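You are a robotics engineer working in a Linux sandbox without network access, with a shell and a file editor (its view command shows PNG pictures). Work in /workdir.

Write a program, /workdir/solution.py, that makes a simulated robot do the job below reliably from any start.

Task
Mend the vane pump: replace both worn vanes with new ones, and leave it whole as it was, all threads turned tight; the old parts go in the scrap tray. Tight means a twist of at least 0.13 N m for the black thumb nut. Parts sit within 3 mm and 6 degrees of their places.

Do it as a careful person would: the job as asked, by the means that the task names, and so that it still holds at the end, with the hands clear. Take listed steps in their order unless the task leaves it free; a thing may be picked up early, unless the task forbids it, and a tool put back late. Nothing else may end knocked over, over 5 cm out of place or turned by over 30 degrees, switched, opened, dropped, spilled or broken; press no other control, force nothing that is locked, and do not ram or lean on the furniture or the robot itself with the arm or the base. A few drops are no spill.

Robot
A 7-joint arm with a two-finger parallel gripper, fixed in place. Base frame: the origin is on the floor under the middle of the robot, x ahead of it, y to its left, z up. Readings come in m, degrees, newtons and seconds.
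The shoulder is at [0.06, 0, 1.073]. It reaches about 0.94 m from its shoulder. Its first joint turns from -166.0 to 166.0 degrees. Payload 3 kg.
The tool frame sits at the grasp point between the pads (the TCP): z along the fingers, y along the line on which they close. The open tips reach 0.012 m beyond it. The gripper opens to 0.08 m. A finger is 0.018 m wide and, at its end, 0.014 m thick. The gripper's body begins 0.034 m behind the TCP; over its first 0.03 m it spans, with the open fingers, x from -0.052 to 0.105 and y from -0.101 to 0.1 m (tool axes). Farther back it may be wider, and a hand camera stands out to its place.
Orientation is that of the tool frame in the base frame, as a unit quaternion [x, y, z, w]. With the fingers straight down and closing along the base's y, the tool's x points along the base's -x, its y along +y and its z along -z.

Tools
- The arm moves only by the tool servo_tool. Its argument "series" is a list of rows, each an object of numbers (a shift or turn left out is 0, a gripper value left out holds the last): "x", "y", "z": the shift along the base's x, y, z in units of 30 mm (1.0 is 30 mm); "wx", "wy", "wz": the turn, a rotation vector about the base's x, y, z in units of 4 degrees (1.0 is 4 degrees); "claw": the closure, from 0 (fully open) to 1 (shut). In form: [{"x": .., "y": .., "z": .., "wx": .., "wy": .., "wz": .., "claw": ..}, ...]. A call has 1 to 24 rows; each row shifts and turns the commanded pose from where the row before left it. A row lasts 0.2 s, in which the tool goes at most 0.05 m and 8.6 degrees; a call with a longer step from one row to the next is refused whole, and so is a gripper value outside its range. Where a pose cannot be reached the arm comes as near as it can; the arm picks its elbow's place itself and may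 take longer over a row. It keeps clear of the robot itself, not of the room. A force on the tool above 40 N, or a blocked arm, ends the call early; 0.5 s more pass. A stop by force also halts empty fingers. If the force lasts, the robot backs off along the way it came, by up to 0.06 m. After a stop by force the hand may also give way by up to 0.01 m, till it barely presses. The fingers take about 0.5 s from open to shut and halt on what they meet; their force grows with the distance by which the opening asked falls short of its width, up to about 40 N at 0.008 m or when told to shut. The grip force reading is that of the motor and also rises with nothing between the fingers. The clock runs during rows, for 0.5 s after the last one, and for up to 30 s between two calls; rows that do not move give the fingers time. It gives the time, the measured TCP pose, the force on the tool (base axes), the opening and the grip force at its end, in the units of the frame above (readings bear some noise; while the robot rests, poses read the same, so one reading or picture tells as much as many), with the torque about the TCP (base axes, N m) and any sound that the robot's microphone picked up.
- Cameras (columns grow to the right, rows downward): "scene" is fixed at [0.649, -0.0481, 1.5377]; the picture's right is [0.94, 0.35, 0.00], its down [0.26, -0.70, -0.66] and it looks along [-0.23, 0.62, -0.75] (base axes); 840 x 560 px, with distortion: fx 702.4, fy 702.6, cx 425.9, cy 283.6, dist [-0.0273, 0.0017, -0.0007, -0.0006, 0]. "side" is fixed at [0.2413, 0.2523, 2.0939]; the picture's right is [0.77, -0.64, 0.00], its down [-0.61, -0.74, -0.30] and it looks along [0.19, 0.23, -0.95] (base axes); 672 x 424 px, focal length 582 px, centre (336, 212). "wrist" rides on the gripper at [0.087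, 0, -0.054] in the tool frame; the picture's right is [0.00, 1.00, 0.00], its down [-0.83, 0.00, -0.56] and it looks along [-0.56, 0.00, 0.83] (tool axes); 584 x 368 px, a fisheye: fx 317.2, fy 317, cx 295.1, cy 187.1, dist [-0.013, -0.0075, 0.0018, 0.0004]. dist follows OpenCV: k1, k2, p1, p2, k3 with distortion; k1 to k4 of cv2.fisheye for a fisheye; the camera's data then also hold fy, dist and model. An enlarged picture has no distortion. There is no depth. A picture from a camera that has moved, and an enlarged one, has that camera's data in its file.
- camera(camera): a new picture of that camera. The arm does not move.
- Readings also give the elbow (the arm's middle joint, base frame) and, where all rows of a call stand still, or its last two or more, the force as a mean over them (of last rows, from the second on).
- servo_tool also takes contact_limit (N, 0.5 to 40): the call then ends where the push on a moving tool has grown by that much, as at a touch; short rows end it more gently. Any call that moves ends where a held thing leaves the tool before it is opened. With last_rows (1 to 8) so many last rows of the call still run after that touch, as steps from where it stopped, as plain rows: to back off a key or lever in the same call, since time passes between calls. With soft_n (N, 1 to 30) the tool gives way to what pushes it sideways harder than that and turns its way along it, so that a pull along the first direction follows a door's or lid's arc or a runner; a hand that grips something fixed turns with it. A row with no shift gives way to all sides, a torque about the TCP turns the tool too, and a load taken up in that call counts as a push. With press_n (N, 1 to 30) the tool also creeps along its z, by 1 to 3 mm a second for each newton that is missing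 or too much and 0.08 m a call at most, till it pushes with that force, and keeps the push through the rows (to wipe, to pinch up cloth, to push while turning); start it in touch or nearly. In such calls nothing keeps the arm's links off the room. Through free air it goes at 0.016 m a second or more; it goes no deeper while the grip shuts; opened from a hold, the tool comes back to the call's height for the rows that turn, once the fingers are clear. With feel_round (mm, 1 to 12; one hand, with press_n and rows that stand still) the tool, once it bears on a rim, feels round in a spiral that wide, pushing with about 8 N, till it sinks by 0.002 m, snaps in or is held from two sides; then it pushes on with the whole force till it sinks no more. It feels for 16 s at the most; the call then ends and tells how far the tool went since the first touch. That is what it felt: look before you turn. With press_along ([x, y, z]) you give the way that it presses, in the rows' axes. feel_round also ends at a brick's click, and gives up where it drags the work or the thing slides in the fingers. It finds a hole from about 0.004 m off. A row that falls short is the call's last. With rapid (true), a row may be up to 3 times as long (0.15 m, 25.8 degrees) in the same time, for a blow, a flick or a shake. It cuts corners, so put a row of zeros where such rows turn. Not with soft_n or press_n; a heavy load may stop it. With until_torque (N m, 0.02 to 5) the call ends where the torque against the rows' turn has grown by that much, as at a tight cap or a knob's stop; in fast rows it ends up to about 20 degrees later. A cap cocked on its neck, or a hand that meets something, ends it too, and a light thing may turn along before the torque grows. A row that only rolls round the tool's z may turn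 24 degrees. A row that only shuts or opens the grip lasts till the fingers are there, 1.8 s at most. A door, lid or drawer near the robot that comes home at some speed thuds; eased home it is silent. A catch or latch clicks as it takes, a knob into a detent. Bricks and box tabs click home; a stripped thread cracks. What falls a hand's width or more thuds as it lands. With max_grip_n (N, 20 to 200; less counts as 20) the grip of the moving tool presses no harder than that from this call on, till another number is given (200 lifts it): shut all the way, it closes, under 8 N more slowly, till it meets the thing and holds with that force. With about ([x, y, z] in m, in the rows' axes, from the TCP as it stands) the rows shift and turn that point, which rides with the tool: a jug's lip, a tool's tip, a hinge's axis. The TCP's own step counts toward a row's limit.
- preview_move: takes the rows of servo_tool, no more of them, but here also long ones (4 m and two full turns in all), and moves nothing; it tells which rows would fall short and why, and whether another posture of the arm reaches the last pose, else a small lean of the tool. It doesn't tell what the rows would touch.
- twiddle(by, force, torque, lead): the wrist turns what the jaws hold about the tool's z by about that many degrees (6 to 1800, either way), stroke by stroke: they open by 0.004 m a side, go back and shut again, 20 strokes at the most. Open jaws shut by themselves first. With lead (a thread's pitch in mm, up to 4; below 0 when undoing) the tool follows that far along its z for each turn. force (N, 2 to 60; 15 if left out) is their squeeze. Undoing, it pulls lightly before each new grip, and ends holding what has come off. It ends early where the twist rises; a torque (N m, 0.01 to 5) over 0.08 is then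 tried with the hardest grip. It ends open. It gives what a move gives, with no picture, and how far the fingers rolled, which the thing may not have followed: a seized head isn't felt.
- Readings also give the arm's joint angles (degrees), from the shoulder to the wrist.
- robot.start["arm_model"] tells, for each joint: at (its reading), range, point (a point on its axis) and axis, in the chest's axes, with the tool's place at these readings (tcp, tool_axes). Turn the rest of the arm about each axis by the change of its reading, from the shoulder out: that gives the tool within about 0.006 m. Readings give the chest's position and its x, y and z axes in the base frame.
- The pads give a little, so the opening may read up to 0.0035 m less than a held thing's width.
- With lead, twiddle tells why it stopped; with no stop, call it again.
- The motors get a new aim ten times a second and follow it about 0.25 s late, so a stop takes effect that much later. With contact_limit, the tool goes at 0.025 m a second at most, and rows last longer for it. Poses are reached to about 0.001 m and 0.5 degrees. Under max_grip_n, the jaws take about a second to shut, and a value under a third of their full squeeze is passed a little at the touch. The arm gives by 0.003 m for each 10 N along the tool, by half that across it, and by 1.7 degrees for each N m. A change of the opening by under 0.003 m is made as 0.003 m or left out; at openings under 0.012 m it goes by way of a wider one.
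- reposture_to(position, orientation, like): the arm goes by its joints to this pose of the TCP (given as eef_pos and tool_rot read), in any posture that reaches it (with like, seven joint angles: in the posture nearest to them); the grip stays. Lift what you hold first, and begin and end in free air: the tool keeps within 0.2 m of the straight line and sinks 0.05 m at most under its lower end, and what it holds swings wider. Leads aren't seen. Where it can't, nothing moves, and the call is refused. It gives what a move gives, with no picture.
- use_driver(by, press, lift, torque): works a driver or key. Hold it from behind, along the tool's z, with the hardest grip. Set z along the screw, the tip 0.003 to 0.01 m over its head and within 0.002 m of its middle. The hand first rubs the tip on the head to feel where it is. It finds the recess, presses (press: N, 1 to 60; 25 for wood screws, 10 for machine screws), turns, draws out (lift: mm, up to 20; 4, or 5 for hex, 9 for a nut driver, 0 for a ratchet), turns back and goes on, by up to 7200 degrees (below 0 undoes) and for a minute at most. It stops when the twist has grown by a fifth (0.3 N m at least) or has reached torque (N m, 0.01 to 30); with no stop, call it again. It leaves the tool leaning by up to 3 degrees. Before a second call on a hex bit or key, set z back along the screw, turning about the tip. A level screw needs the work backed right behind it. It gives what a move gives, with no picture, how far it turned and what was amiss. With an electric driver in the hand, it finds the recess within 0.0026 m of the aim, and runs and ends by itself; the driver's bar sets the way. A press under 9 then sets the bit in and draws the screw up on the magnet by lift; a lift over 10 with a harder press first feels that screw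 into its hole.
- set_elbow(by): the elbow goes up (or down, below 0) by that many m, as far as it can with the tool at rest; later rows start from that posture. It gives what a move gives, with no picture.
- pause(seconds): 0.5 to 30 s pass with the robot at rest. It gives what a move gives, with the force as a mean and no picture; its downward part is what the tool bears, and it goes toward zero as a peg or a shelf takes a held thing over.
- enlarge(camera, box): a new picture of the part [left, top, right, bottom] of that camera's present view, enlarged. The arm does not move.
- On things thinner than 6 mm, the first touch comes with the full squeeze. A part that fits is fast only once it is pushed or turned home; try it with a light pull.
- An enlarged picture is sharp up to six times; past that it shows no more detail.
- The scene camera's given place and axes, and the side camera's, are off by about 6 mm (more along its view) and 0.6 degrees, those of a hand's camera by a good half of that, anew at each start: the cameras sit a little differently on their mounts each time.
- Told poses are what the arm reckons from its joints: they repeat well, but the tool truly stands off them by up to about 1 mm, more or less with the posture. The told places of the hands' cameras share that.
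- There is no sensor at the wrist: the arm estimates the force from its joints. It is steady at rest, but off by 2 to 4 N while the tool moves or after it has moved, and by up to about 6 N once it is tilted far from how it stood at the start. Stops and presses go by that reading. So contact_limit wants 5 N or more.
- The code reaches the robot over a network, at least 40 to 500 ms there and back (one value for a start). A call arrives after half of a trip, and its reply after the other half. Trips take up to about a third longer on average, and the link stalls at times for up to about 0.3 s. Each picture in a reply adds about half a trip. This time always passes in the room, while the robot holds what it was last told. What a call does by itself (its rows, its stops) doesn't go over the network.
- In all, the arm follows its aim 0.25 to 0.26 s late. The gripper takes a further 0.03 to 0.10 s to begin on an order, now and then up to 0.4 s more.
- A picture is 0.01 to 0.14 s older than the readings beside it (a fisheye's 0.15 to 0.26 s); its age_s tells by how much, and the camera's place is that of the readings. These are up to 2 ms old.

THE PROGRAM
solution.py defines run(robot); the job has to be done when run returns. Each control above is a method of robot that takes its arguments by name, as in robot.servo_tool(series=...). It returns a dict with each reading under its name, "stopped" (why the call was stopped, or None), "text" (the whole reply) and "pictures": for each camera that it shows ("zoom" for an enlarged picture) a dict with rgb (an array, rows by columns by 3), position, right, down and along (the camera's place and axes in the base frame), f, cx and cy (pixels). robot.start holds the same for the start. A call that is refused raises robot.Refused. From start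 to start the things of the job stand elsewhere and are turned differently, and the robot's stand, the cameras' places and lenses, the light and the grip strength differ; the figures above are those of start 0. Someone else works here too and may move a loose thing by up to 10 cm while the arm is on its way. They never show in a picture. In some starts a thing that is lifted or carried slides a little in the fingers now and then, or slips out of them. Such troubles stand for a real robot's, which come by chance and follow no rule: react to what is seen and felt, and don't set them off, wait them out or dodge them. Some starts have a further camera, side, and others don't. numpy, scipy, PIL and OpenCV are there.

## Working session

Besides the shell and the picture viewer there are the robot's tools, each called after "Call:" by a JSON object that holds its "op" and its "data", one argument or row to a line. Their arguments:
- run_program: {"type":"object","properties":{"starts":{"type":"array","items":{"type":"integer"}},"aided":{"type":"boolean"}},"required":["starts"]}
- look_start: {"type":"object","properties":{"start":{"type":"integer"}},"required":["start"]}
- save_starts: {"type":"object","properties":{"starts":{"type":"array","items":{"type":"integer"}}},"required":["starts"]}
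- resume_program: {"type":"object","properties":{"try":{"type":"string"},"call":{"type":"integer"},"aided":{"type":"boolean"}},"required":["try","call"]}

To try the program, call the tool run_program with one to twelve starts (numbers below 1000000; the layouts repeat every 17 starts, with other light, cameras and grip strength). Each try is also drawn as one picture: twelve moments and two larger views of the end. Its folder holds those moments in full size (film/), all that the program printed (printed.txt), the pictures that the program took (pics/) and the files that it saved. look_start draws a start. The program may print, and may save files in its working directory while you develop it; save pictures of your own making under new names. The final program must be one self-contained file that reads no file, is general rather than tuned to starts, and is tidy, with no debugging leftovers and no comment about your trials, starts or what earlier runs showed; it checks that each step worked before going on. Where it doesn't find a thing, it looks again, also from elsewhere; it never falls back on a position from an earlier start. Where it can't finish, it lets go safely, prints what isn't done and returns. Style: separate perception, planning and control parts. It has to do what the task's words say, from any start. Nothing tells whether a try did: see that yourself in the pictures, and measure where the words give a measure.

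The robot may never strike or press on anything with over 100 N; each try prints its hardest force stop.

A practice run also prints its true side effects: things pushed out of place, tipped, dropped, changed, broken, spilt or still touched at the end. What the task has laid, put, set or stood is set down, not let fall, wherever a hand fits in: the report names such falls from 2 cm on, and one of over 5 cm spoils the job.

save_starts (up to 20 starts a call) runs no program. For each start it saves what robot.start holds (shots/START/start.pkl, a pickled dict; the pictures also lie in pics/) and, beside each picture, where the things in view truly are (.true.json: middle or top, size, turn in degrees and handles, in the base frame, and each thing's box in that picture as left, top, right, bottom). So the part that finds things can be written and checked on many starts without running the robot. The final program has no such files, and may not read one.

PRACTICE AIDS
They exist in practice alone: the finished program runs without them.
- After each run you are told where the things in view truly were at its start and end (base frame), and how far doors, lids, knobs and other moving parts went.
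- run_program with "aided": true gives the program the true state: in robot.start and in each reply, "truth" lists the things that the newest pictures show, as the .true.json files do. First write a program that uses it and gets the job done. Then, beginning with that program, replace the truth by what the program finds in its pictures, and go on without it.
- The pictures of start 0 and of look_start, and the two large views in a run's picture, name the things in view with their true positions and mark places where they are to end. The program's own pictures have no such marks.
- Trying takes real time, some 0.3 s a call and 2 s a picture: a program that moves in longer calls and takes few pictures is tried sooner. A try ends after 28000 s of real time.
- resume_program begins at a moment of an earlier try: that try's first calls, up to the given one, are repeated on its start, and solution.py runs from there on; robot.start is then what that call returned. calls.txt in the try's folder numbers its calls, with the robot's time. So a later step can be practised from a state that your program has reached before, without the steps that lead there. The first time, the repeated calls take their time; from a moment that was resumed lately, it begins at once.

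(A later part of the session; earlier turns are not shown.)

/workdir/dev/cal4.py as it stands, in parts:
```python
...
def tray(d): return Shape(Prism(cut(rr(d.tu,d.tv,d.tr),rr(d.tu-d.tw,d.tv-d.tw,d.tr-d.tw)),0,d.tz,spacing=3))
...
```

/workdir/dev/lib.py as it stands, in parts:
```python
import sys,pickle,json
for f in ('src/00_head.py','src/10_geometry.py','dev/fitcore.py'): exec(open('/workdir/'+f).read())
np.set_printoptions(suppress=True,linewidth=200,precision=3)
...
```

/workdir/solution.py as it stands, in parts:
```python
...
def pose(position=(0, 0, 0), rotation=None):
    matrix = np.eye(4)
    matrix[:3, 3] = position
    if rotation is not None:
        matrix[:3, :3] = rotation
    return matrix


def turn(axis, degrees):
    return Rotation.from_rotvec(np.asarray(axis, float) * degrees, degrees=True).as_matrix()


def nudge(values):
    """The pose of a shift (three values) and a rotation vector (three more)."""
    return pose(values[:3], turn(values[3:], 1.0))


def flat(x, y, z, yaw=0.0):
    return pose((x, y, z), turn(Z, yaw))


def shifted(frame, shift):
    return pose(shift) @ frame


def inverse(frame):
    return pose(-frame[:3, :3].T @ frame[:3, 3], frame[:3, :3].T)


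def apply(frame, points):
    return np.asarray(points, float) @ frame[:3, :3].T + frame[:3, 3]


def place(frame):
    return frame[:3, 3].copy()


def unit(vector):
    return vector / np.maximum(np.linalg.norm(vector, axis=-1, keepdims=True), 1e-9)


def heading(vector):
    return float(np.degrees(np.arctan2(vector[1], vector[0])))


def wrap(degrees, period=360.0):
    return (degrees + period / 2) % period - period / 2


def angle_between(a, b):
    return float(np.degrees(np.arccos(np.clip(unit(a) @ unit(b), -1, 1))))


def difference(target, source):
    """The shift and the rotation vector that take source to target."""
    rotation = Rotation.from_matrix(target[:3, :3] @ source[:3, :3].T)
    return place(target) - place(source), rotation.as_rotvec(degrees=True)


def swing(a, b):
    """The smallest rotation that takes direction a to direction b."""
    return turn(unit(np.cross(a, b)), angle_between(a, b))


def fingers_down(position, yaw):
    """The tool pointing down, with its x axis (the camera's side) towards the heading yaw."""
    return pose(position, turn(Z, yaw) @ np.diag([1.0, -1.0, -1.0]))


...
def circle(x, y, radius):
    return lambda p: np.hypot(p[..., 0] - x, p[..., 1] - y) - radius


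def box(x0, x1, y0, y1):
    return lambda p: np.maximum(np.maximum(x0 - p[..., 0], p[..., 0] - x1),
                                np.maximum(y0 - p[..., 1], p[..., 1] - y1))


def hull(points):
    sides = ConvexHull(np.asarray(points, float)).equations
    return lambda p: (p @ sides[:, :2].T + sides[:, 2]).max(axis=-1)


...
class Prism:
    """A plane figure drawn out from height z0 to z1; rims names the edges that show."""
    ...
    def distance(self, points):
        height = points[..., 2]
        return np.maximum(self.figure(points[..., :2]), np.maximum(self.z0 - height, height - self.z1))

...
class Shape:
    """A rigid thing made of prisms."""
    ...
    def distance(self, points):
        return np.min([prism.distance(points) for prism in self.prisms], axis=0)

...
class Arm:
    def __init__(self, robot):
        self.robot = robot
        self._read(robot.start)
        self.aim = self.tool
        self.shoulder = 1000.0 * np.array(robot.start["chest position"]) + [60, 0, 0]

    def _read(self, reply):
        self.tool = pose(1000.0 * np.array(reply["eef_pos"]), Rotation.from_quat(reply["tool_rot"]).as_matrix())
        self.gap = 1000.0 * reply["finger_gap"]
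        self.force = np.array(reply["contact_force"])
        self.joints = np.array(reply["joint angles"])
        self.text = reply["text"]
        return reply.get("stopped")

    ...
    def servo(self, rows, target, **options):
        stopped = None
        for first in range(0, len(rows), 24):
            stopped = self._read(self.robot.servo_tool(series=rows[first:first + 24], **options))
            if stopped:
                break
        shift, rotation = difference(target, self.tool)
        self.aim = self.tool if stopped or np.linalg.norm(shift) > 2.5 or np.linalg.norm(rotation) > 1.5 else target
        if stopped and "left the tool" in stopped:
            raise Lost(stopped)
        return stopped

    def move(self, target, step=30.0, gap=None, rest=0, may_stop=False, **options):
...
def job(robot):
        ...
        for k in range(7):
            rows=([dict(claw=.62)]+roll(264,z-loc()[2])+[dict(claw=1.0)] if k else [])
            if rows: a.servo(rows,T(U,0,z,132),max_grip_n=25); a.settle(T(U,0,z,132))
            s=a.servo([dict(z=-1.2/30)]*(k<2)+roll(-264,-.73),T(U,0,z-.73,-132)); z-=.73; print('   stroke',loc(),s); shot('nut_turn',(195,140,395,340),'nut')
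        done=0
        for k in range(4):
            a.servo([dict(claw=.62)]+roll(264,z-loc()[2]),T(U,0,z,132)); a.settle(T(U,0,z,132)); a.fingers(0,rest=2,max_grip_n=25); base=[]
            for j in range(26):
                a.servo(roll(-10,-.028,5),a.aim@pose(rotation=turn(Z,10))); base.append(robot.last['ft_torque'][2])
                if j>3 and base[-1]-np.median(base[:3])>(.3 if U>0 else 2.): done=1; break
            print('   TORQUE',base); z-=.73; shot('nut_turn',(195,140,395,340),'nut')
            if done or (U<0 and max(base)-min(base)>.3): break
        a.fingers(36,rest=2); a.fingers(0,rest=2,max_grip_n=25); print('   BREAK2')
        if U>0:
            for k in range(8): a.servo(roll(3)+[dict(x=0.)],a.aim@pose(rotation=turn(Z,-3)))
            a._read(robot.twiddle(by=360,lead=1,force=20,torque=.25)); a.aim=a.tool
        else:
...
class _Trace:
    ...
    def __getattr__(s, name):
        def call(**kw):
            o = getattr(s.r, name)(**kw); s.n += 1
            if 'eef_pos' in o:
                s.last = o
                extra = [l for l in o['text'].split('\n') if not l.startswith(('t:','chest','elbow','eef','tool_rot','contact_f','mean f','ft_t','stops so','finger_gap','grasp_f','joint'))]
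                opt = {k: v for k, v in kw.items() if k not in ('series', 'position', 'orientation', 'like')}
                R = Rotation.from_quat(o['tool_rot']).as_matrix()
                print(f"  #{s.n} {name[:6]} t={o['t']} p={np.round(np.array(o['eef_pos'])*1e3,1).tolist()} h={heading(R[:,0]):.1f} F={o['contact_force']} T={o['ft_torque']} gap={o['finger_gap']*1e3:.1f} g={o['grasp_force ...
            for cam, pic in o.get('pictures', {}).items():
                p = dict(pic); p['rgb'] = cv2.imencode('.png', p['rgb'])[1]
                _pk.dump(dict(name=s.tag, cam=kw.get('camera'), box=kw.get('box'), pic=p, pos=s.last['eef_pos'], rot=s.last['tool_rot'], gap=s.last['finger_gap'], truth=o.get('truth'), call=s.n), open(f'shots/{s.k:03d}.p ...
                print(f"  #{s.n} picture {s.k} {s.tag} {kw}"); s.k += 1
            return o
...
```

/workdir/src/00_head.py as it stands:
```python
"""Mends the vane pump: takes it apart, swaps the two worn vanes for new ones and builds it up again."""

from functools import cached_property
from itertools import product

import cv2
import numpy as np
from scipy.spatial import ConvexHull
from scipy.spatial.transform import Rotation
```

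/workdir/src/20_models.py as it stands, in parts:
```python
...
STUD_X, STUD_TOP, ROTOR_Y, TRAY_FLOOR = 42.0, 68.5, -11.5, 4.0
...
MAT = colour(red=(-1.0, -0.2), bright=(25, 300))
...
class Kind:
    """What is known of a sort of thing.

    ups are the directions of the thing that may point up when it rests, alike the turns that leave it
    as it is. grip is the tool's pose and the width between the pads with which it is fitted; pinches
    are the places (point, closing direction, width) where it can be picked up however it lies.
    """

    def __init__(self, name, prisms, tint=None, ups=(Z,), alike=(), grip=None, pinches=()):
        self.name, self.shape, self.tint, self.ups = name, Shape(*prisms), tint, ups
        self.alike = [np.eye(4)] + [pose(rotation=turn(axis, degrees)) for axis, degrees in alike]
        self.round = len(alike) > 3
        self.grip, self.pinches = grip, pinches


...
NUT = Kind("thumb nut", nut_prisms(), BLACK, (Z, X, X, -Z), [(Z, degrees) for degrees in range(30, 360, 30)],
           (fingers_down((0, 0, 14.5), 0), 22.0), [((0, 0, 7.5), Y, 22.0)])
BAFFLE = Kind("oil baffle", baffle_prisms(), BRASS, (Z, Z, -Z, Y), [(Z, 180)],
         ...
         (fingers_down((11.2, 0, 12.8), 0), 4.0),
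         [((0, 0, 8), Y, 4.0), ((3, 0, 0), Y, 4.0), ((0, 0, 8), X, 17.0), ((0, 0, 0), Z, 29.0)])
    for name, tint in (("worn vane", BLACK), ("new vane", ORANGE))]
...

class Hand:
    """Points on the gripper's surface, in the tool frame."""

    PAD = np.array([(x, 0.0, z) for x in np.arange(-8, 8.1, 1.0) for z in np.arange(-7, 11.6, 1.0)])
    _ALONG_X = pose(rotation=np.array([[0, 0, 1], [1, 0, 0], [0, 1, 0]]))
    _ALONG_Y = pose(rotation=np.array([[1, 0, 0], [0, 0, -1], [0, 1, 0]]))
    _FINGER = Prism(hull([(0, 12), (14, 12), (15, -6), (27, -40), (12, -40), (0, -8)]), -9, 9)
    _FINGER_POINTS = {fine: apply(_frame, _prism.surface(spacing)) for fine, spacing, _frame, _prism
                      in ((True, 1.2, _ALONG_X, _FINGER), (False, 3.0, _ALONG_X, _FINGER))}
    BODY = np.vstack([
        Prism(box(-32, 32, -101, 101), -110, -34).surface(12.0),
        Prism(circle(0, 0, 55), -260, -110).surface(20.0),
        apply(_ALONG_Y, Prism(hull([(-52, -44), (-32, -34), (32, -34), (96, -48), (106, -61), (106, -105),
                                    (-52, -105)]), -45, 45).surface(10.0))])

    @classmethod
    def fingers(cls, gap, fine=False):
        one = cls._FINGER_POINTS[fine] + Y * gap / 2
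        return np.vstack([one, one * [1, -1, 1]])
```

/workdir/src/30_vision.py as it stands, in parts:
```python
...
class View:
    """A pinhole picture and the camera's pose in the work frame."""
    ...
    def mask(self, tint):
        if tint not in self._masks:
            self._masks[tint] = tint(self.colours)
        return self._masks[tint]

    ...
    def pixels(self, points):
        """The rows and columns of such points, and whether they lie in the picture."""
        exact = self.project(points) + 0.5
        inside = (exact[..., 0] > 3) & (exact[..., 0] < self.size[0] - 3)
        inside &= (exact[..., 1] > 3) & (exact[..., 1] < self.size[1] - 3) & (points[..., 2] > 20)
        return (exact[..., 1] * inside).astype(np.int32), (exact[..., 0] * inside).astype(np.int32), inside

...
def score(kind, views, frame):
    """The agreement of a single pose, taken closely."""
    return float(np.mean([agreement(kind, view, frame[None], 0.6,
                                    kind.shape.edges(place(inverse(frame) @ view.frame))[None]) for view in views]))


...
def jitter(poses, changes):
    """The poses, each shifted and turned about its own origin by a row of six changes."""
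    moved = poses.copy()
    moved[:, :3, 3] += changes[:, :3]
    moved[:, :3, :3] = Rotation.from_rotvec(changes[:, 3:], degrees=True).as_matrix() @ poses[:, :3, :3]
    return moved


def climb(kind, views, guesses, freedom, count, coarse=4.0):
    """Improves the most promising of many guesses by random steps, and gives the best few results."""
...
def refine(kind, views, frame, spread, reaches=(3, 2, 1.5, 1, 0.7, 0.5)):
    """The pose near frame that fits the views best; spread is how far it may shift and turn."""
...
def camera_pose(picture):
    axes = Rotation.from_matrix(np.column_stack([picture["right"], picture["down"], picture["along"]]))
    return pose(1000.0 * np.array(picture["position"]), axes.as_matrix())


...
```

```bash
cd /workdir && python - <<'E'
s=open('src/00_head.py').read()
s=s.replace("from functools import cached_property\n","from collections import namedtuple\nfrom functools import cached_property\n")
open('src/00_head.py','w').write(s)
s=open('src/20_models.py').read()
a=s.index('class Hand:')
s=s[:a]+'''# The hand, as points in the tool frame: a pad's face, a finger with the jaws shut, and the body with its camera.
PAD = np.array([(x, 0.0, z) for x in np.arange(-8.0, 8.1) for z in np.arange(-7.5, 11.6)])
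FINGER_PRISM = Prism(hull([(0, 12), (14, 12), (15, -6), (27, -40), (12, -40), (0, -8)]), -9, 9)
FINGER, FINGER_SKIN = [FINGER_PRISM.surface(spacing)[:, [2, 0, 1]] for spacing in (2.5, 1.2)]
CAMERA_PRISM = Prism(hull([(-52, -44), (-32, -34), (32, -34), (96, -48), (106, -61), (106, -105), (-52, -105)]), -45, 45)
HAND_BODY = np.vstack([Prism(box(-32, 32, -101, 101), -105, -34).surface(12.0),
                       Prism(circle(0, 0, 55), -260, -105).surface(18.0), CAMERA_PRISM.surface(10.0)[:, [0, 2, 1]]])
CAMERA_PLACE, CAMERA_AXIS = np.array([87.0, 0.0, -54.0]), unit(np.array([-0.56, 0.0, 0.83]))
WRIST_BALL = 65.0 * Shape.SIDES[:80]
FULL_OPENING = 80.0


def both_fingers(gap, points=FINGER):
    one = points + Y * gap / 2
    return np.vstack([one, one * [1, -1, 1]])
'''
open('src/20_models.py','w').write(s)
E
cat > src/40_bench.py <<'E'


# ======================================================================================
# Perception, second part: what stands where on the bench
# ======================================================================================

class Thing:
    """A thing on the bench: its pose (None while unknown) and whether that can be relied on without a look."""

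    def __init__(self, kind, frame=None):
        self.kind, self.pose, self.sure = kind, frame, frame is not None

    def is_at(self, seat, shift=1.5, degrees=3.0):
        offset = np.abs(place(self.pose) - place(seat))
        return (offset < shift).all() and self.turned_from(seat) < degrees

    def turned_from(self, seat):
        if self.kind.round:
            return angle_between(self.pose[:3, 2], seat[:3, 2])
        return min(np.linalg.norm(difference(self.pose @ alike, seat)[1]) for alike in self.kind.alike)


class Relief:
    """Heights over the bench, in cells of 1 mm: as they are, and with every thing grown by a margin."""

    CORNER, CELLS = np.array([-560.0, -400.0]), np.array([1120, 800])

    def __init__(self, heights):
        self.close = cv2.dilate(heights, np.ones((3, 3), np.uint8))
        self.grown = cv2.dilate(self.close, np.ones((13, 13), np.uint8))

    @classmethod
    def cells(cls, points):
        columns, rows = np.moveaxis(np.clip(points[..., :2] - cls.CORNER, 0, cls.CELLS - 1).astype(np.int32), -1, 0)
        return rows, columns

    @classmethod
    def grid(cls, spacing):
        steps = [corner + np.arange(spacing / 2, count, spacing) for corner, count in zip(cls.CORNER, cls.CELLS)]
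        return np.stack(np.meshgrid(*steps, [0.0]), -1)[:, :, 0]

    def depth(self, points, grown=False):
        """How far a set of points (or each of many sets) reaches into the relief."""
        return ((self.grown if grown else self.close)[self.cells(points)] - points[..., 2]).max(axis=-1)


class Bench:
    """The known things, the bare mat and what else stands around it."""

    LEAN, TALLEST = 0.45, 280.0

    def __init__(self):
        self.things = []
        self.mat = np.zeros(Relief.CELLS[::-1], bool)
        self.walls = np.zeros(Relief.CELLS[::-1], np.float32)

    def add(self, kind, frame=None):
        self.things.append(Thing(kind, frame))
        return self.things[-1]

    def others(self, thing):
        return [other for other in self.things if other is not thing and other.pose is not None]

    def surface(self, without=None):
        return np.vstack([np.zeros((0, 3))] + [apply(t.pose, t.kind.shape.skin) for t in self.others(without)])

    def relief(self, without=None):
        heights, points = self.walls.copy(), self.surface(without)
        np.maximum.at(heights, Relief.cells(points), points[:, 2])
        return Relief(heights)

    def map_ground(self, views, shoulder):
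        """Marks the bare mat; what hides the mat further from the robot counts as a wall that leans back."""
        spacing = 4
        grid = Relief.grid(spacing)
        mat, seen = np.zeros((2, *grid.shape[:2]), bool)
        for view in views:
            rows, columns, visible = view.visible(apply(inverse(view.frame), grid))
            seen |= visible
            mat |= visible & view.mask(MAT)[rows, columns]
        known = self.relief().grown[Relief.cells(grid)] > 0
        mat = cv2.morphologyEx(mat.astype(np.uint8), cv2.MORPH_OPEN, np.ones((3, 3), np.uint8))
        mat = cv2.morphologyEx(mat | known, cv2.MORPH_CLOSE, np.ones((7, 7), np.uint8))
        self.mat = cv2.resize(mat, Relief.CELLS, interpolation=cv2.INTER_NEAREST) > 0
        behind = np.any([self.mat[Relief.cells(shoulder + share * (grid - shoulder))]
                         for share in np.arange(0.4, 1.0, 0.02)], axis=0)
        inwards = spacing * cv2.distanceTransform((behind & (mat == 0)).astype(np.uint8), cv2.DIST_L2, 5)
        near_seen = cv2.dilate((seen & (mat == 0)).astype(np.uint8), np.ones((15, 15), np.uint8))
        self.walls = cv2.resize(np.minimum(inwards / self.LEAN, self.TALLEST) * near_seen, Relief.CELLS)

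    def search(self, thing, views, centre, radius, count, extra=()):
        """The poses within radius of centre at which the views may show the thing, likeliest first."""
        kind, relief, random = thing.kind, self.relief(thing), np.random.default_rng(len(views) + int(radius))
        spots = centre + random.uniform(-radius, radius, (40000, 3))
        spots[:, 2] = relief.close[Relief.cells(spots)] * (random.random(len(spots)) < 0.7) + 10
        weights = self._evidence(kind, views, spots) * (self.walls[Relief.cells(spots)] < 60) + 1e-9
        guesses = self._resting(kind, spots[random.choice(len(spots), 50000, p=weights / weights.sum())], relief, random)
        guesses = np.concatenate([guesses, np.reshape(extra, (-1, 4, 4))])
        twins = [place(other.pose) for other in self.others(thing) if other.kind is kind]
        for twin in twins:
            guesses = guesses[np.linalg.norm(guesses[:, :3, 3] - twin, axis=1) > 12]
        freedom = [1, 1, 1, 1, 1, 1] if kind.grip else [1, 1, 0, 0, 0, 1]
        found = [self.fit(kind, views, frame)
                 for frame in climb(kind, views, guesses, freedom, 3 * count, min(1.5 + radius / 30, 5.0))]
        found = [(frame, value) for frame, value in found if apply(frame, kind.shape.hull)[:, 2].min() > -3
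                 and all(np.linalg.norm(place(frame) - twin) > 6 for twin in twins)]
        best = []
        for frame, value in sorted(found, key=lambda pair: -pair[1]):
            if all(np.linalg.norm(place(frame) - place(other)) > 15 for other, _ in best):
                best.append((frame, value))
        return best[:count]

    @staticmethod
    def _evidence(kind, views, spots):
        """How much of the kind's colour the views show around each spot."""
        total, seen = np.zeros((2, len(spots)))
        for view in views:
            points = apply(inverse(view.frame), spots)
            width = 1 + int(kind.shape.radius * view.f / np.median(np.abs(points[:, 2])))
            rows, columns, inside = view.pixels(points)
            share = cv2.blur(view.mask(kind.tint).astype(np.float32), (width, width))[rows, columns]
            total, seen = total + inside * np.log(np.clip(share, 0.002, 0.4)), seen + inside
        return np.exp(total / np.maximum(seen, 1)) * (seen > 0)

    @staticmethod
    def _resting(kind, spots, relief, random):
        """A pose over each spot, in one of the ways that the kind may lie or lean there."""
        count = len(spots)
        loose = 1.0 if kind.grip else 0.0
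        poses = np.array([pose(rotation=swing(up, Z)) for up in kind.ups])[random.integers(len(kind.ups), size=count)]
        tilts = random.normal(size=(count, 2)) * random.choice([0, 0, 12, 30], (count, 1)) * loose
        poses = jitter(poses, np.column_stack([spots, np.zeros((count, 2)), random.uniform(0, 360, count)]))
        poses = jitter(poses, np.column_stack([np.zeros((count, 3)), tilts, np.zeros(count)]))
        points = kind.shape.spread_points @ poses[:, :3, :3].transpose(0, 2, 1) + poses[:, None, :3, 3]
        on_mat, on_top = -points[..., 2].min(axis=1), relief.depth(points)
        poses[:, 2, 3] += on_mat + (on_top - on_mat) * np.minimum(random.uniform(0, 2, count), 1.0) * loose
        return poses

    @staticmethod
    def fit(kind, views, guess):
        """The best pose near a guess, level if the views allow it, and its score."""
        free = refine(kind, views, guess, [3, 3, 3, 6, 6, 8]) if kind.grip else guess
        if kind.round:
            free = pose(place(free), turn(Z, heading(free[:3, 2])) @ turn(Y, angle_between(free[:3, 2], Z)))
        up = max((free[:3, :3] @ alike[:3, :3] @ up for alike in kind.alike for up in kind.ups), key=lambda v: v[2])
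        level = refine(kind, views, pose(place(free), swing(up, Z) @ free[:3, :3]), [3, 3, 2, 0.01, 0.01, 6])
        if kind.round and abs(level[2, 2]) > 0.9:
            level = pose(place(level), swing(Z, Z * np.sign(level[2, 2])))
        free_score, level_score = score(kind, views, free), score(kind, views, level)
        if angle_between(up, Z) < 7 and level_score > free_score - 0.04:
            return level, level_score
        return free, free_score
E
cat > src/50_planning.py <<'E'


# ======================================================================================
# Planning: where the hand goes to look, to take a thing and to put it down
# ======================================================================================

Posture = namedtuple("Posture", "wrist reach twist bend roll")
Grasp = namedtuple("Grasp", "tool hold width opening back cost fitting")

ROLL_MIDDLE = -45.0
TRAVEL_MARGIN, TRAVEL_FLOOR = 6.0, 32.0
HALF_TURN = flat(0, 0, 0, 180)


def angle_about(axis, a, b):
    return float(np.degrees(np.arctan2(axis @ np.cross(a, b), a @ b)))


def tool_rotation(up, yaw):
    """The tool's axes when its direction up points upwards and its x axis is turned towards yaw."""
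    down = fingers_down((0, 0, 0), 0)[:3, :3]
    return turn(Z, yaw) @ swing(down @ up, Z) @ down


def pitched(degrees):
    """What is upwards, in the tool frame, when the hand leans so that its camera rises by that angle."""
    return turn(Y, -degrees) @ -Z


def backed_off(tool, distance):
    return tool @ pose(-Z * distance)


class Planner:
    """Chooses poses that the arm reaches with ease and at which the hand is clear of the bench's things."""

    UPPER_ARM, FOREARM, FOREARM_KINK, HAND_LENGTH, WRIST_OFFSET = 326.6, 392.8, 12.1, 207.0, 88.0

    def __init__(self, bench, shoulder):
        self.bench, self.shoulder = bench, shoulder

    def posture(self, tool):
        """The wrist's place, its distance from the shoulder and its three joint angles, with the elbow up."""
        along = tool[:3, 2]
        flange = place(tool) - self.HAND_LENGTH * along
        forearm = unit(flange - self.shoulder)
        for _ in range(3):
            inwards = unit(along * (forearm @ along) - forearm)
            wrist = flange + self.WRIST_OFFSET * inwards
            line = wrist - self.shoulder
            reach = np.linalg.norm(line)
            cosine = (self.FOREARM ** 2 + reach ** 2 - self.UPPER_ARM ** 2) / (2 * self.FOREARM * reach)
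            hinge = unit(np.cross(Z, line))
            forearm = turn(hinge, np.degrees(np.arccos(min(cosine, 1.0))) + self.FOREARM_KINK) @ unit(line)
        roll = ROLL_MIDDLE + wrap(angle_about(along, inwards, tool[:3, 0]) - ROLL_MIDDLE)
        return Posture(wrist, reach, angle_about(forearm, hinge, unit(np.cross(forearm, along))),
                       angle_between(forearm, along), roll)

    def strain(self, tool):
        """How awkward a pose is for the arm; infinite where it is out of reach."""
        posture = self.posture(tool)
        excess = np.array([(posture.reach - 650) / 58, (abs(posture.twist) - 60) / 50, (28 - posture.bend) / 20,
                           (abs(posture.roll - ROLL_MIDDLE) - 100) / 52])
        return np.inf if excess.max() > 1 else float(np.sum(np.maximum(excess, 0) ** 2))

    def yaw_for_roll(self, position, roll):
        return heading(position - self.shoulder) + 180.0 - roll

    def lift_needed(self, relief, tool, gap):
        """How far the hand would have to rise to stand just clear."""
        body = np.vstack([apply(tool, HAND_BODY), self.posture(tool).wrist + WRIST_BALL])
        return max(relief.depth(apply(tool, both_fingers(gap))) + 0.7, relief.depth(body, grown=True) + 1.5)

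    def raised(self, relief, tool, gap, load=None, margin=TRAVEL_MARGIN):
        """The pose, raised as far as it takes for the hand and its load to move about freely."""
        points = apply(tool, np.vstack([HAND_BODY, both_fingers(gap)] + ([] if load is None else [load])))
        return shifted(tool, Z * max(0.0, relief.depth(points, grown=True) + margin, TRAVEL_FLOOR - points[:, 2].min()))

    def route(self, relief, start, target, gap, load=None):
        """Poses that lead from start to target over all that stands between, no higher than needed."""
        ends = []
        for tool in (start, target):
            lean = Rotation.from_matrix(swing(-Z, tool[:3, 2]))
            roll = self.posture(tool).roll
            yaw = heading(lean.inv().apply(tool[:3, 0]))
            yaw += 360.0 * round((self.yaw_for_roll(place(tool), roll) - yaw) / 360.0)
            ends.append(np.array([*place(tool), *lean.as_rotvec(degrees=True), yaw]))
        change = ends[1] - ends[0]
        count = int(max(np.linalg.norm(change[:2]) / 25, np.linalg.norm(change[3:]) / 8)) + 2
        poses = np.array([self.raised(relief, nudge(v[:6]) @ fingers_down((0, 0, 0), v[6]), gap, load)
                          for v in np.linspace(*ends, count)])
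        heights = np.pad(poses[:, 2, 3], 1)
        heights = np.max([heights[:-2], heights[1:-1], heights[2:]], axis=0)
        poses[:, 2, 3] = np.minimum(np.maximum.accumulate(heights), np.maximum.accumulate(heights[::-1])[::-1])
        return [poses[0], *poses, poses[-1], target]

    def viewpoints(self, relief, start, target, distance, count, load=None):
        """Poses near the present one from which the hand camera sees the target from different sides."""
        options = []
        for yaw, pitch in product(range(0, 360, 20), (0, -15, 15, -30, 30)):
            tool = pose(rotation=tool_rotation(pitched(pitch), yaw))
            sight = tool[:3, :3] @ CAMERA_AXIS
            tool = shifted(tool, target - distance * sight - tool[:3, :3] @ CAMERA_PLACE)
            strain = self.strain(tool)
            if np.isfinite(strain):
                rise = self.raised(relief, tool, FULL_OPENING, load, 25.0)[2, 3] - tool[2, 3]
                hidden = relief.depth(target - np.arange(20.0, distance, 3.0)[:, None] * sight) > 0
                options.append((shifted(tool, Z * rise), sight, strain + abs(pitch) / 25 + rise / 15 + 3 * hidden))
        chosen = []
        while options and len(chosen) < count:
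            roll = self.posture(chosen[-1] if chosen else start).roll
            tool, sight, _ = min(options, key=lambda o: o[2] + abs(self.posture(o[0]).roll - roll) / 90)
            chosen.append(tool)
            options = [option for option in options if angle_between(option[1], sight) > 35]
        return chosen

    def fitting_grasps(self, thing):
        """The grasps with which the thing can go straight to its place in the pump, best first."""
        frame, width = thing.kind.grip
        return self._grasps(thing, [(alike @ frame @ flip, width) for alike in thing.kind.alike
                                    for flip in (np.eye(4), HALF_TURN)], fitting=True)

    def any_grasps(self, thing):
        """All the ways of picking the thing up as it lies, best first."""
        frames = {}
        for (point, axis, width), alike, degrees in product(thing.kind.pinches, thing.kind.alike, range(0, 360, 5)):
            for closing in (axis, -axis):
                along = turn(axis, degrees) @ np.roll(axis, 1)
                frame = alike @ pose(point - 3.0 * along, np.column_stack([np.cross(closing, along), closing, along]))
                if (thing.pose @ frame)[2, 2] < -0.45:
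                    frames[tuple(np.round(frame, 2).ravel() + 0.0)] = frame, width
        grasps = self.fitting_grasps(thing) + self._grasps(thing, frames.values(), fitting=False)
        return sorted(grasps, key=lambda grasp: grasp.cost)

    def _grasps(self, thing, frames, fitting):
        around, with_thing = self.bench.relief(thing), self.bench.relief()
        shape, grasps = thing.kind.shape, []
        for frame, width in frames:
            tool = thing.pose @ frame
            cost = self.strain(tool) + angle_between(tool[:3, 2], -Z) / 60 + (not fitting)
            if tool[2, 2] > -0.45 or not np.isfinite(cost):
                continue
            for slack in (10.0, 5.0, 2.5):
                opening = min(width + 2 * slack, FULL_OPENING)
                lift = max(0.0, self.lift_needed(around, tool, opening))
                if lift > (2.5 if fitting else 10.0):
                    continue
                clear = shifted(tool, Z * lift)
                hold = inverse(clear) @ thing.pose
                area = min(np.sum(shape.distance(apply(inverse(hold), PAD + Y * side * (width / 2 - 0.7))) < 0)
                           for side in (-1, 1))
                hand = apply(inverse(hold), np.vstack([both_fingers(opening), HAND_BODY]))
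                hand = hand[np.linalg.norm(hand, axis=1) < shape.radius + 2]
                if area < 5 or (shape.distance(hand) < 1.0).any():
                    continue
                back = next((distance for distance in (0.0, 10.0, 20.0, 35.0)
                             if self.lift_needed(with_thing, backed_off(clear, distance), opening) < 0.1), None)
                if back is not None:
                    lever = np.hypot(hold[0, 3], hold[1, 3]) * shape.radius / 1000
                    grasps.append(Grasp(clear, hold, width, opening, back,
                                        cost + 2.5 / slack + 12.0 / area + lever, fitting))
                    break
        return sorted(grasps, key=lambda grasp: grasp.cost)

    def to_seat(self, thing, seat):
        """The best grasp that takes the thing straight to its seat, and its pose there; None if there is none."""
        options = []
        for grasp, alike in product(self.fitting_grasps(thing), thing.kind.alike):
            tool = seat @ alike @ inverse(grasp.hold)
            outer = thing.kind.round or (place(tool) - place(seat))[0] * seat[0, 3] > -1
            if tool[2, 2] < -0.9 and outer:
                options.append((grasp.cost + self.strain(tool) + abs(heading(tool[:3, 0])) / 90, grasp, seat @ alike))
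        cost, grasp, goal = min(options, key=lambda option: option[0], default=(np.inf, None, None))
        return (grasp, goal) if np.isfinite(cost) else None

    def mat_spots(self, thing):
        """Roomy places on the mat within easy reach, with their costs, best first."""
        free = self.bench.mat & (self.bench.relief(thing).close == 0)
        spots = Relief.grid(16).reshape(-1, 3)
        room = cv2.distanceTransform(free.astype(np.uint8), cv2.DIST_L2, 5)[Relief.cells(spots)]
        room = room - max(thing.kind.shape.radius, thing.kind.grip[1] / 2 + 25)
        from_pump, from_robot = [np.linalg.norm((spots - point)[:, :2], axis=1) for point in (0.0, self.shoulder)]
        costs = (from_pump / 150 + np.maximum(175 - from_pump, 0) / 10 + np.maximum(25 - room, 0) / 10
                 + np.maximum(np.abs(from_robot - 600) - 100, 0) / 25)
        return [(spots[i], costs[i]) for i in np.argsort(costs) if room[i] > 3][:30]

    def tray_spots(self, tray):
        return [(apply(tray.pose, (x, y, TRAY_FLOOR - 12)), np.hypot(abs(x) - 20, y) / 30)
                for x in (-35, -20, 0, 20, 35) for y in (-15, 0, 15)]

    def best_put(self, thing, options, spots):
        """Of options (cost, grasp, upward direction in the tool frame), the cheapest that can set the thing on a spot.

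        Gives the grasp and the tool's pose there, or None.
        """
        relief, best, best_cost = self.bench.relief(thing), None, np.inf
        for option_cost, grasp, up in sorted(options, key=lambda option: option[0]):
            if option_cost + min((cost for _, cost in spots), default=np.inf) >= best_cost:
                break
            load = apply(grasp.hold, thing.kind.shape.skin[::7])
            lowest = (apply(grasp.hold, thing.kind.shape.hull) @ up).min()
            if (np.vstack([HAND_BODY, both_fingers(grasp.opening)]) @ up).min() < lowest - 1.5:
                continue
            for yaw in range(0, 360, 30):
                rotation = tool_rotation(up, yaw)
                offset = (rotation @ place(grasp.hold)) * [1, 1, 0] + Z * lowest
                turn_cost = abs(wrap(yaw - heading(grasp.tool[:3, 0]))) / 180
                for spot, spot_cost in spots:
                    cost, tool = option_cost + turn_cost + spot_cost, pose(spot - offset, rotation)
                    if cost < best_cost:
                        cost += self.strain(tool)
                    if cost < best_cost and relief.depth(apply(tool, load), grown=True) < 1.0:
                        lift = max(0.0, self.lift_needed(relief, tool, grasp.opening))
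                        if lift < 2.5 and cost + lift / 2 < best_cost:
                            best, best_cost = (grasp, tool), cost + lift / 2
        return best

    def to_mat(self, thing, grasps):
        """A grasp and a pose on the mat that leave the thing upright, or else as nearly so as the hand's lean allows."""
        options = []
        for grasp in grasps:
            top = max((grasp.hold[:3, :3] @ alike[:3, 2] for alike in thing.kind.alike), key=lambda v: -v[2])
            lean = angle_between(top, -Z)
            for left in np.append(np.arange(0.0, lean, 6.0), lean):
                up = turn(unit(np.cross(top, -Z)), left) @ top
                falls_back = 6.0 * (left > thing.kind.steady)
                options.append((grasp.cost + falls_back + left / 30 + (lean - left) / 60, grasp, up))
        return self.best_put(thing, options, self.mat_spots(thing))

    def to_tray(self, thing, grasps, tray):
        options = [(grasp.cost + abs(pitch) / 15, grasp._replace(opening=min(grasp.opening, grasp.width + 10)),
                    pitched(pitch)) for grasp in grasps for pitch in (0, -12, 12, -24, 24, 36)]
        return self.best_put(thing, options, self.tray_spots(tray))
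E
python - <<'E'
s=open('/workdir/src/20_models.py').read()
s=s.replace('''    are the places (point, closing direction, width) where it can be picked up however it lies.
''','''    are the places (point, closing direction, width) where it can be picked up however it lies. Let go
    with a tilt of up to steady degrees, it comes to stand upright.
''').replace("grip=None, pinches=()):","grip=None, pinches=(), steady=45.0):").replace("self.grip, self.pinches = grip, pinches","self.grip, self.pinches, self.steady = grip, pinches, steady")
s=s.replace("(fingers_down((0, 0, 14.5), 0), 22.0), [((0, 0, 7.5), Y, 22.0)])","(fingers_down((0, 0, 12), 0), 22.0), [((0, 0, 7.5), Y, 22.0)], 13.0)")
s=s.replace("[((0, 0, 8), Y, 4.0), ((3, 0, 0), Y, 4.0), ((0, 0, 8), X, 17.0), ((0, 0, 0), Z, 29.0)])","[((0, 0, 10), Y, 4.0), ((5, 0, 0), Y, 4.0), ((0, 0, 10), X, 17.0), ((0, 0, 0), Z, 29.0)], 2.0)")
open('/workdir/src/20_models.py','w').write(s)
E
cat > src/60_control.py <<'E'


# ======================================================================================
# Control: moving the arm, gripping and taking pictures
# ======================================================================================

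class Trouble(Exception):
    """A step did not go as planned."""


class Arm:
    """The robot's tools, in terms of poses in the work frame."""

    STILL = {"x": 0.0}

    def __init__(self, robot):
        self.robot = robot
        self.origin, self.camera_error = np.eye(4), np.eye(4)
        self.lens = robot.start["pictures"]["wrist"]
        self.width_held = None
        self._read(robot.start)

    def _read(self, reply):
        self.reply = reply
        tool = pose(1000.0 * np.array(reply["eef_pos"]), Rotation.from_quat(reply["tool_rot"]).as_matrix())
        self.tool, self.gap = inverse(self.origin) @ tool, 1000.0 * reply["finger_gap"]
        self.joints = np.array(reply["joint angles"])

    @property
    def shoulder(self):
        offset = np.array(self.robot.start["arm_model"]["point"][1]) @ np.array(self.robot.start["chest axes"])
        return apply(inverse(self.origin), 1000.0 * (np.array(self.robot.start["chest position"]) + offset))

    def move_origin(self, frame):
        self.origin = self.origin @ frame
        self._read(self.reply)

    def row(self, shift=(0, 0, 0), rotation=(0, 0, 0)):
        values = np.concatenate([self.origin[:3, :3] @ shift / 30.0, self.origin[:3, :3] @ rotation / 4.0])
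        return dict(zip(("x", "y", "z", "wx", "wy", "wz"), map(float, values)))

    def rows(self, start, target, step):
        shift, rotation = difference(target, start)
        count = 1 + int(max(np.linalg.norm(shift) / step, np.linalg.norm(rotation) / 8.4))
        return [self.row(shift / count, rotation / count)] * count

    @staticmethod
    def claw(gap):
        return {"claw": float(1.0 - gap / FULL_OPENING)}

    def servo(self, rows, **options):
        """Runs the rows and tells why they were stopped, if they were. A lost load is a trouble."""
        for first in range(0, len(rows), 24):
            self._read(self.robot.servo_tool(series=rows[first:first + 24], **options))
            stopped = self.reply["stopped"]
            if self.width_held and ("left the tool" in (stopped or "") or not self.holds(self.width_held)):
                self.width_held = None
                raise Trouble("it slipped out of the fingers")
            if stopped:
                return stopped
        return None

    def holds(self, width):
        return max(width - 5.0, 0.4 * width) < self.gap < width + 3.0

    def error(self, target):
        return [np.linalg.norm(part) for part in difference(target, self.tool)]

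    def follow(self, poses, gap=None):
        """Moves through free air along the poses."""
        rows = [row for start, end in zip([self.tool, *poses], poses) for row in self.rows(start, end, 30.0)]
        if gap is not None and abs(gap - self.gap) > 2:
            rows[-1] = {**rows[-1], **self.claw(gap)}
            rows += [self.STILL] * 2
        stopped = self.servo(rows + [self.STILL])
        if stopped or max(self.error(poses[-1])) > 5:
            raise Trouble(f"the arm did not get there ({stopped or 'out of reach'})")

    def settle(self, target):
        """Takes out what is left of the error after a move."""
        for _ in range(4):
            shift, rotation = difference(target, self.tool)
            if (np.abs(shift) < [0.4, 0.4, 0.6]).all() and np.linalg.norm(rotation) < 0.4:
                break
            self.servo(self.rows(np.eye(4), nudge(0.75 * np.concatenate([shift, rotation])), 30.0))

    def feel_to(self, target, limit, step=4.0):
        """Moves straight towards the target till something pushes back; tells whether something did."""
        return bool(self.servo(self.rows(self.tool, target, step), contact_limit=limit))

    def feel_round(self, width, force):
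        self.servo([self.STILL] * 4, press_n=force, feel_round=width)

    def grip(self, force):
        self.servo([self.claw(0)] + [self.STILL] * 2, max_grip_n=force)

    def open(self, gap):
        self.width_held = None
        self.servo([self.claw(gap), self.STILL])

    def roll_rows(self, degrees, rise=0.0):
        count = int(np.ceil(abs(degrees) / 24.0))
        return [self.row(Z * rise / count, Z * degrees / count)] * count

    def twist(self, degrees, count):
        """The mean torque about the vertical over so many small turns."""
        torques = []
        for _ in range(count):
            if self.servo(self.roll_rows(degrees)):
                raise Trouble("the hand was stopped while it turned")
            torques.append(self.reply["ft_torque"][2])
        return float(np.mean(torques))

    def reposture(self, target, posture):
        """Goes to the pose with the elbow up."""
        tool = self.origin @ target
        azimuth = heading(self.origin[:3, :3] @ (posture.wrist - self.shoulder))
        self._read(self.robot.reposture_to(
            position=(place(tool) / 1000.0).tolist(), orientation=Rotation.from_matrix(tool[:3, :3]).as_quat().tolist(),
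            like=[azimuth, 30.0, 0.0, 100.0, posture.twist, posture.bend, posture.roll]))

    def fixed_view(self, camera):
        picture = self.robot.camera(camera=camera)["pictures"][camera]
        return View(picture, inverse(self.origin) @ camera_pose(picture))

    def view(self, target=None, radius=None):
        """A picture from the hand camera: of the ball of that radius around the target, or of all that it sees."""
        size = np.array(self.lens["rgb"].shape[1::-1])
        low, high = np.zeros(2), size
        if target is not None:
            sight = apply(inverse(self.tool), target) - CAMERA_PLACE
            aside = unit(np.array([sight @ Y, sight @ np.cross(CAMERA_AXIS, Y)]))
            middle = aside * self.lens["f"] * np.radians(angle_between(sight, CAMERA_AXIS))
            half = np.clip(self.lens["f"] * radius / np.linalg.norm(sight), 60, size.min() / 2)
            middle = np.clip(middle + [self.lens["cx"], self.lens["cy"]], half, size - half)
            low, high = middle - half, middle + half
        picture = self.robot.enlarge(camera="wrist", box=[int(v) for v in (*low, *high)])["pictures"]["zoom"]
        view = View(picture, inverse(self.origin) @ camera_pose(picture) @ self.camera_error)
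        view.fingers = apply(self.tool, both_fingers(self.gap, FINGER_SKIN))
        return view
E
python - <<'E'
import sys; sys.path.insert(0,'/workdir/dev')
from shots import load
import pickle
e=pickle.load(open('/workdir/runs/010_start2/shots/000.pkl','rb')); print(e.keys(), e['cam'])
E
grep -n "pictures\|zoom" dev/e4.py | head -3; grep -E "left the tool|above 40|blocked|contact" runs/010_start{1,13,4}/log.txt | sed 's/.*q=//' | cut -c1-300 | sort | uniq | shuf -n 4 --random-source=solution.py
```

```text
dict_keys(['name', 'cam', 'box', 'pic', 'pos', 'rot', 'gap', 'truth', 'call']) wrist
[52, 44, -4, 98, 5, 37, 0] {'contact_limit': 8} 
[38, 40, 12, 94, -11, 45, -79] {'contact_limit': 15} 
[41, 43, 10, 97, -10, 39, -78] {'contact_limit': 8} 
[41, 41, 5, 97, -5, 41, -85] {'contact_limit': 5} stopped in row 6: the force on the tool changed by as much as was asked; the commanded pose now lies on the row's line, as far along as the tool got
```

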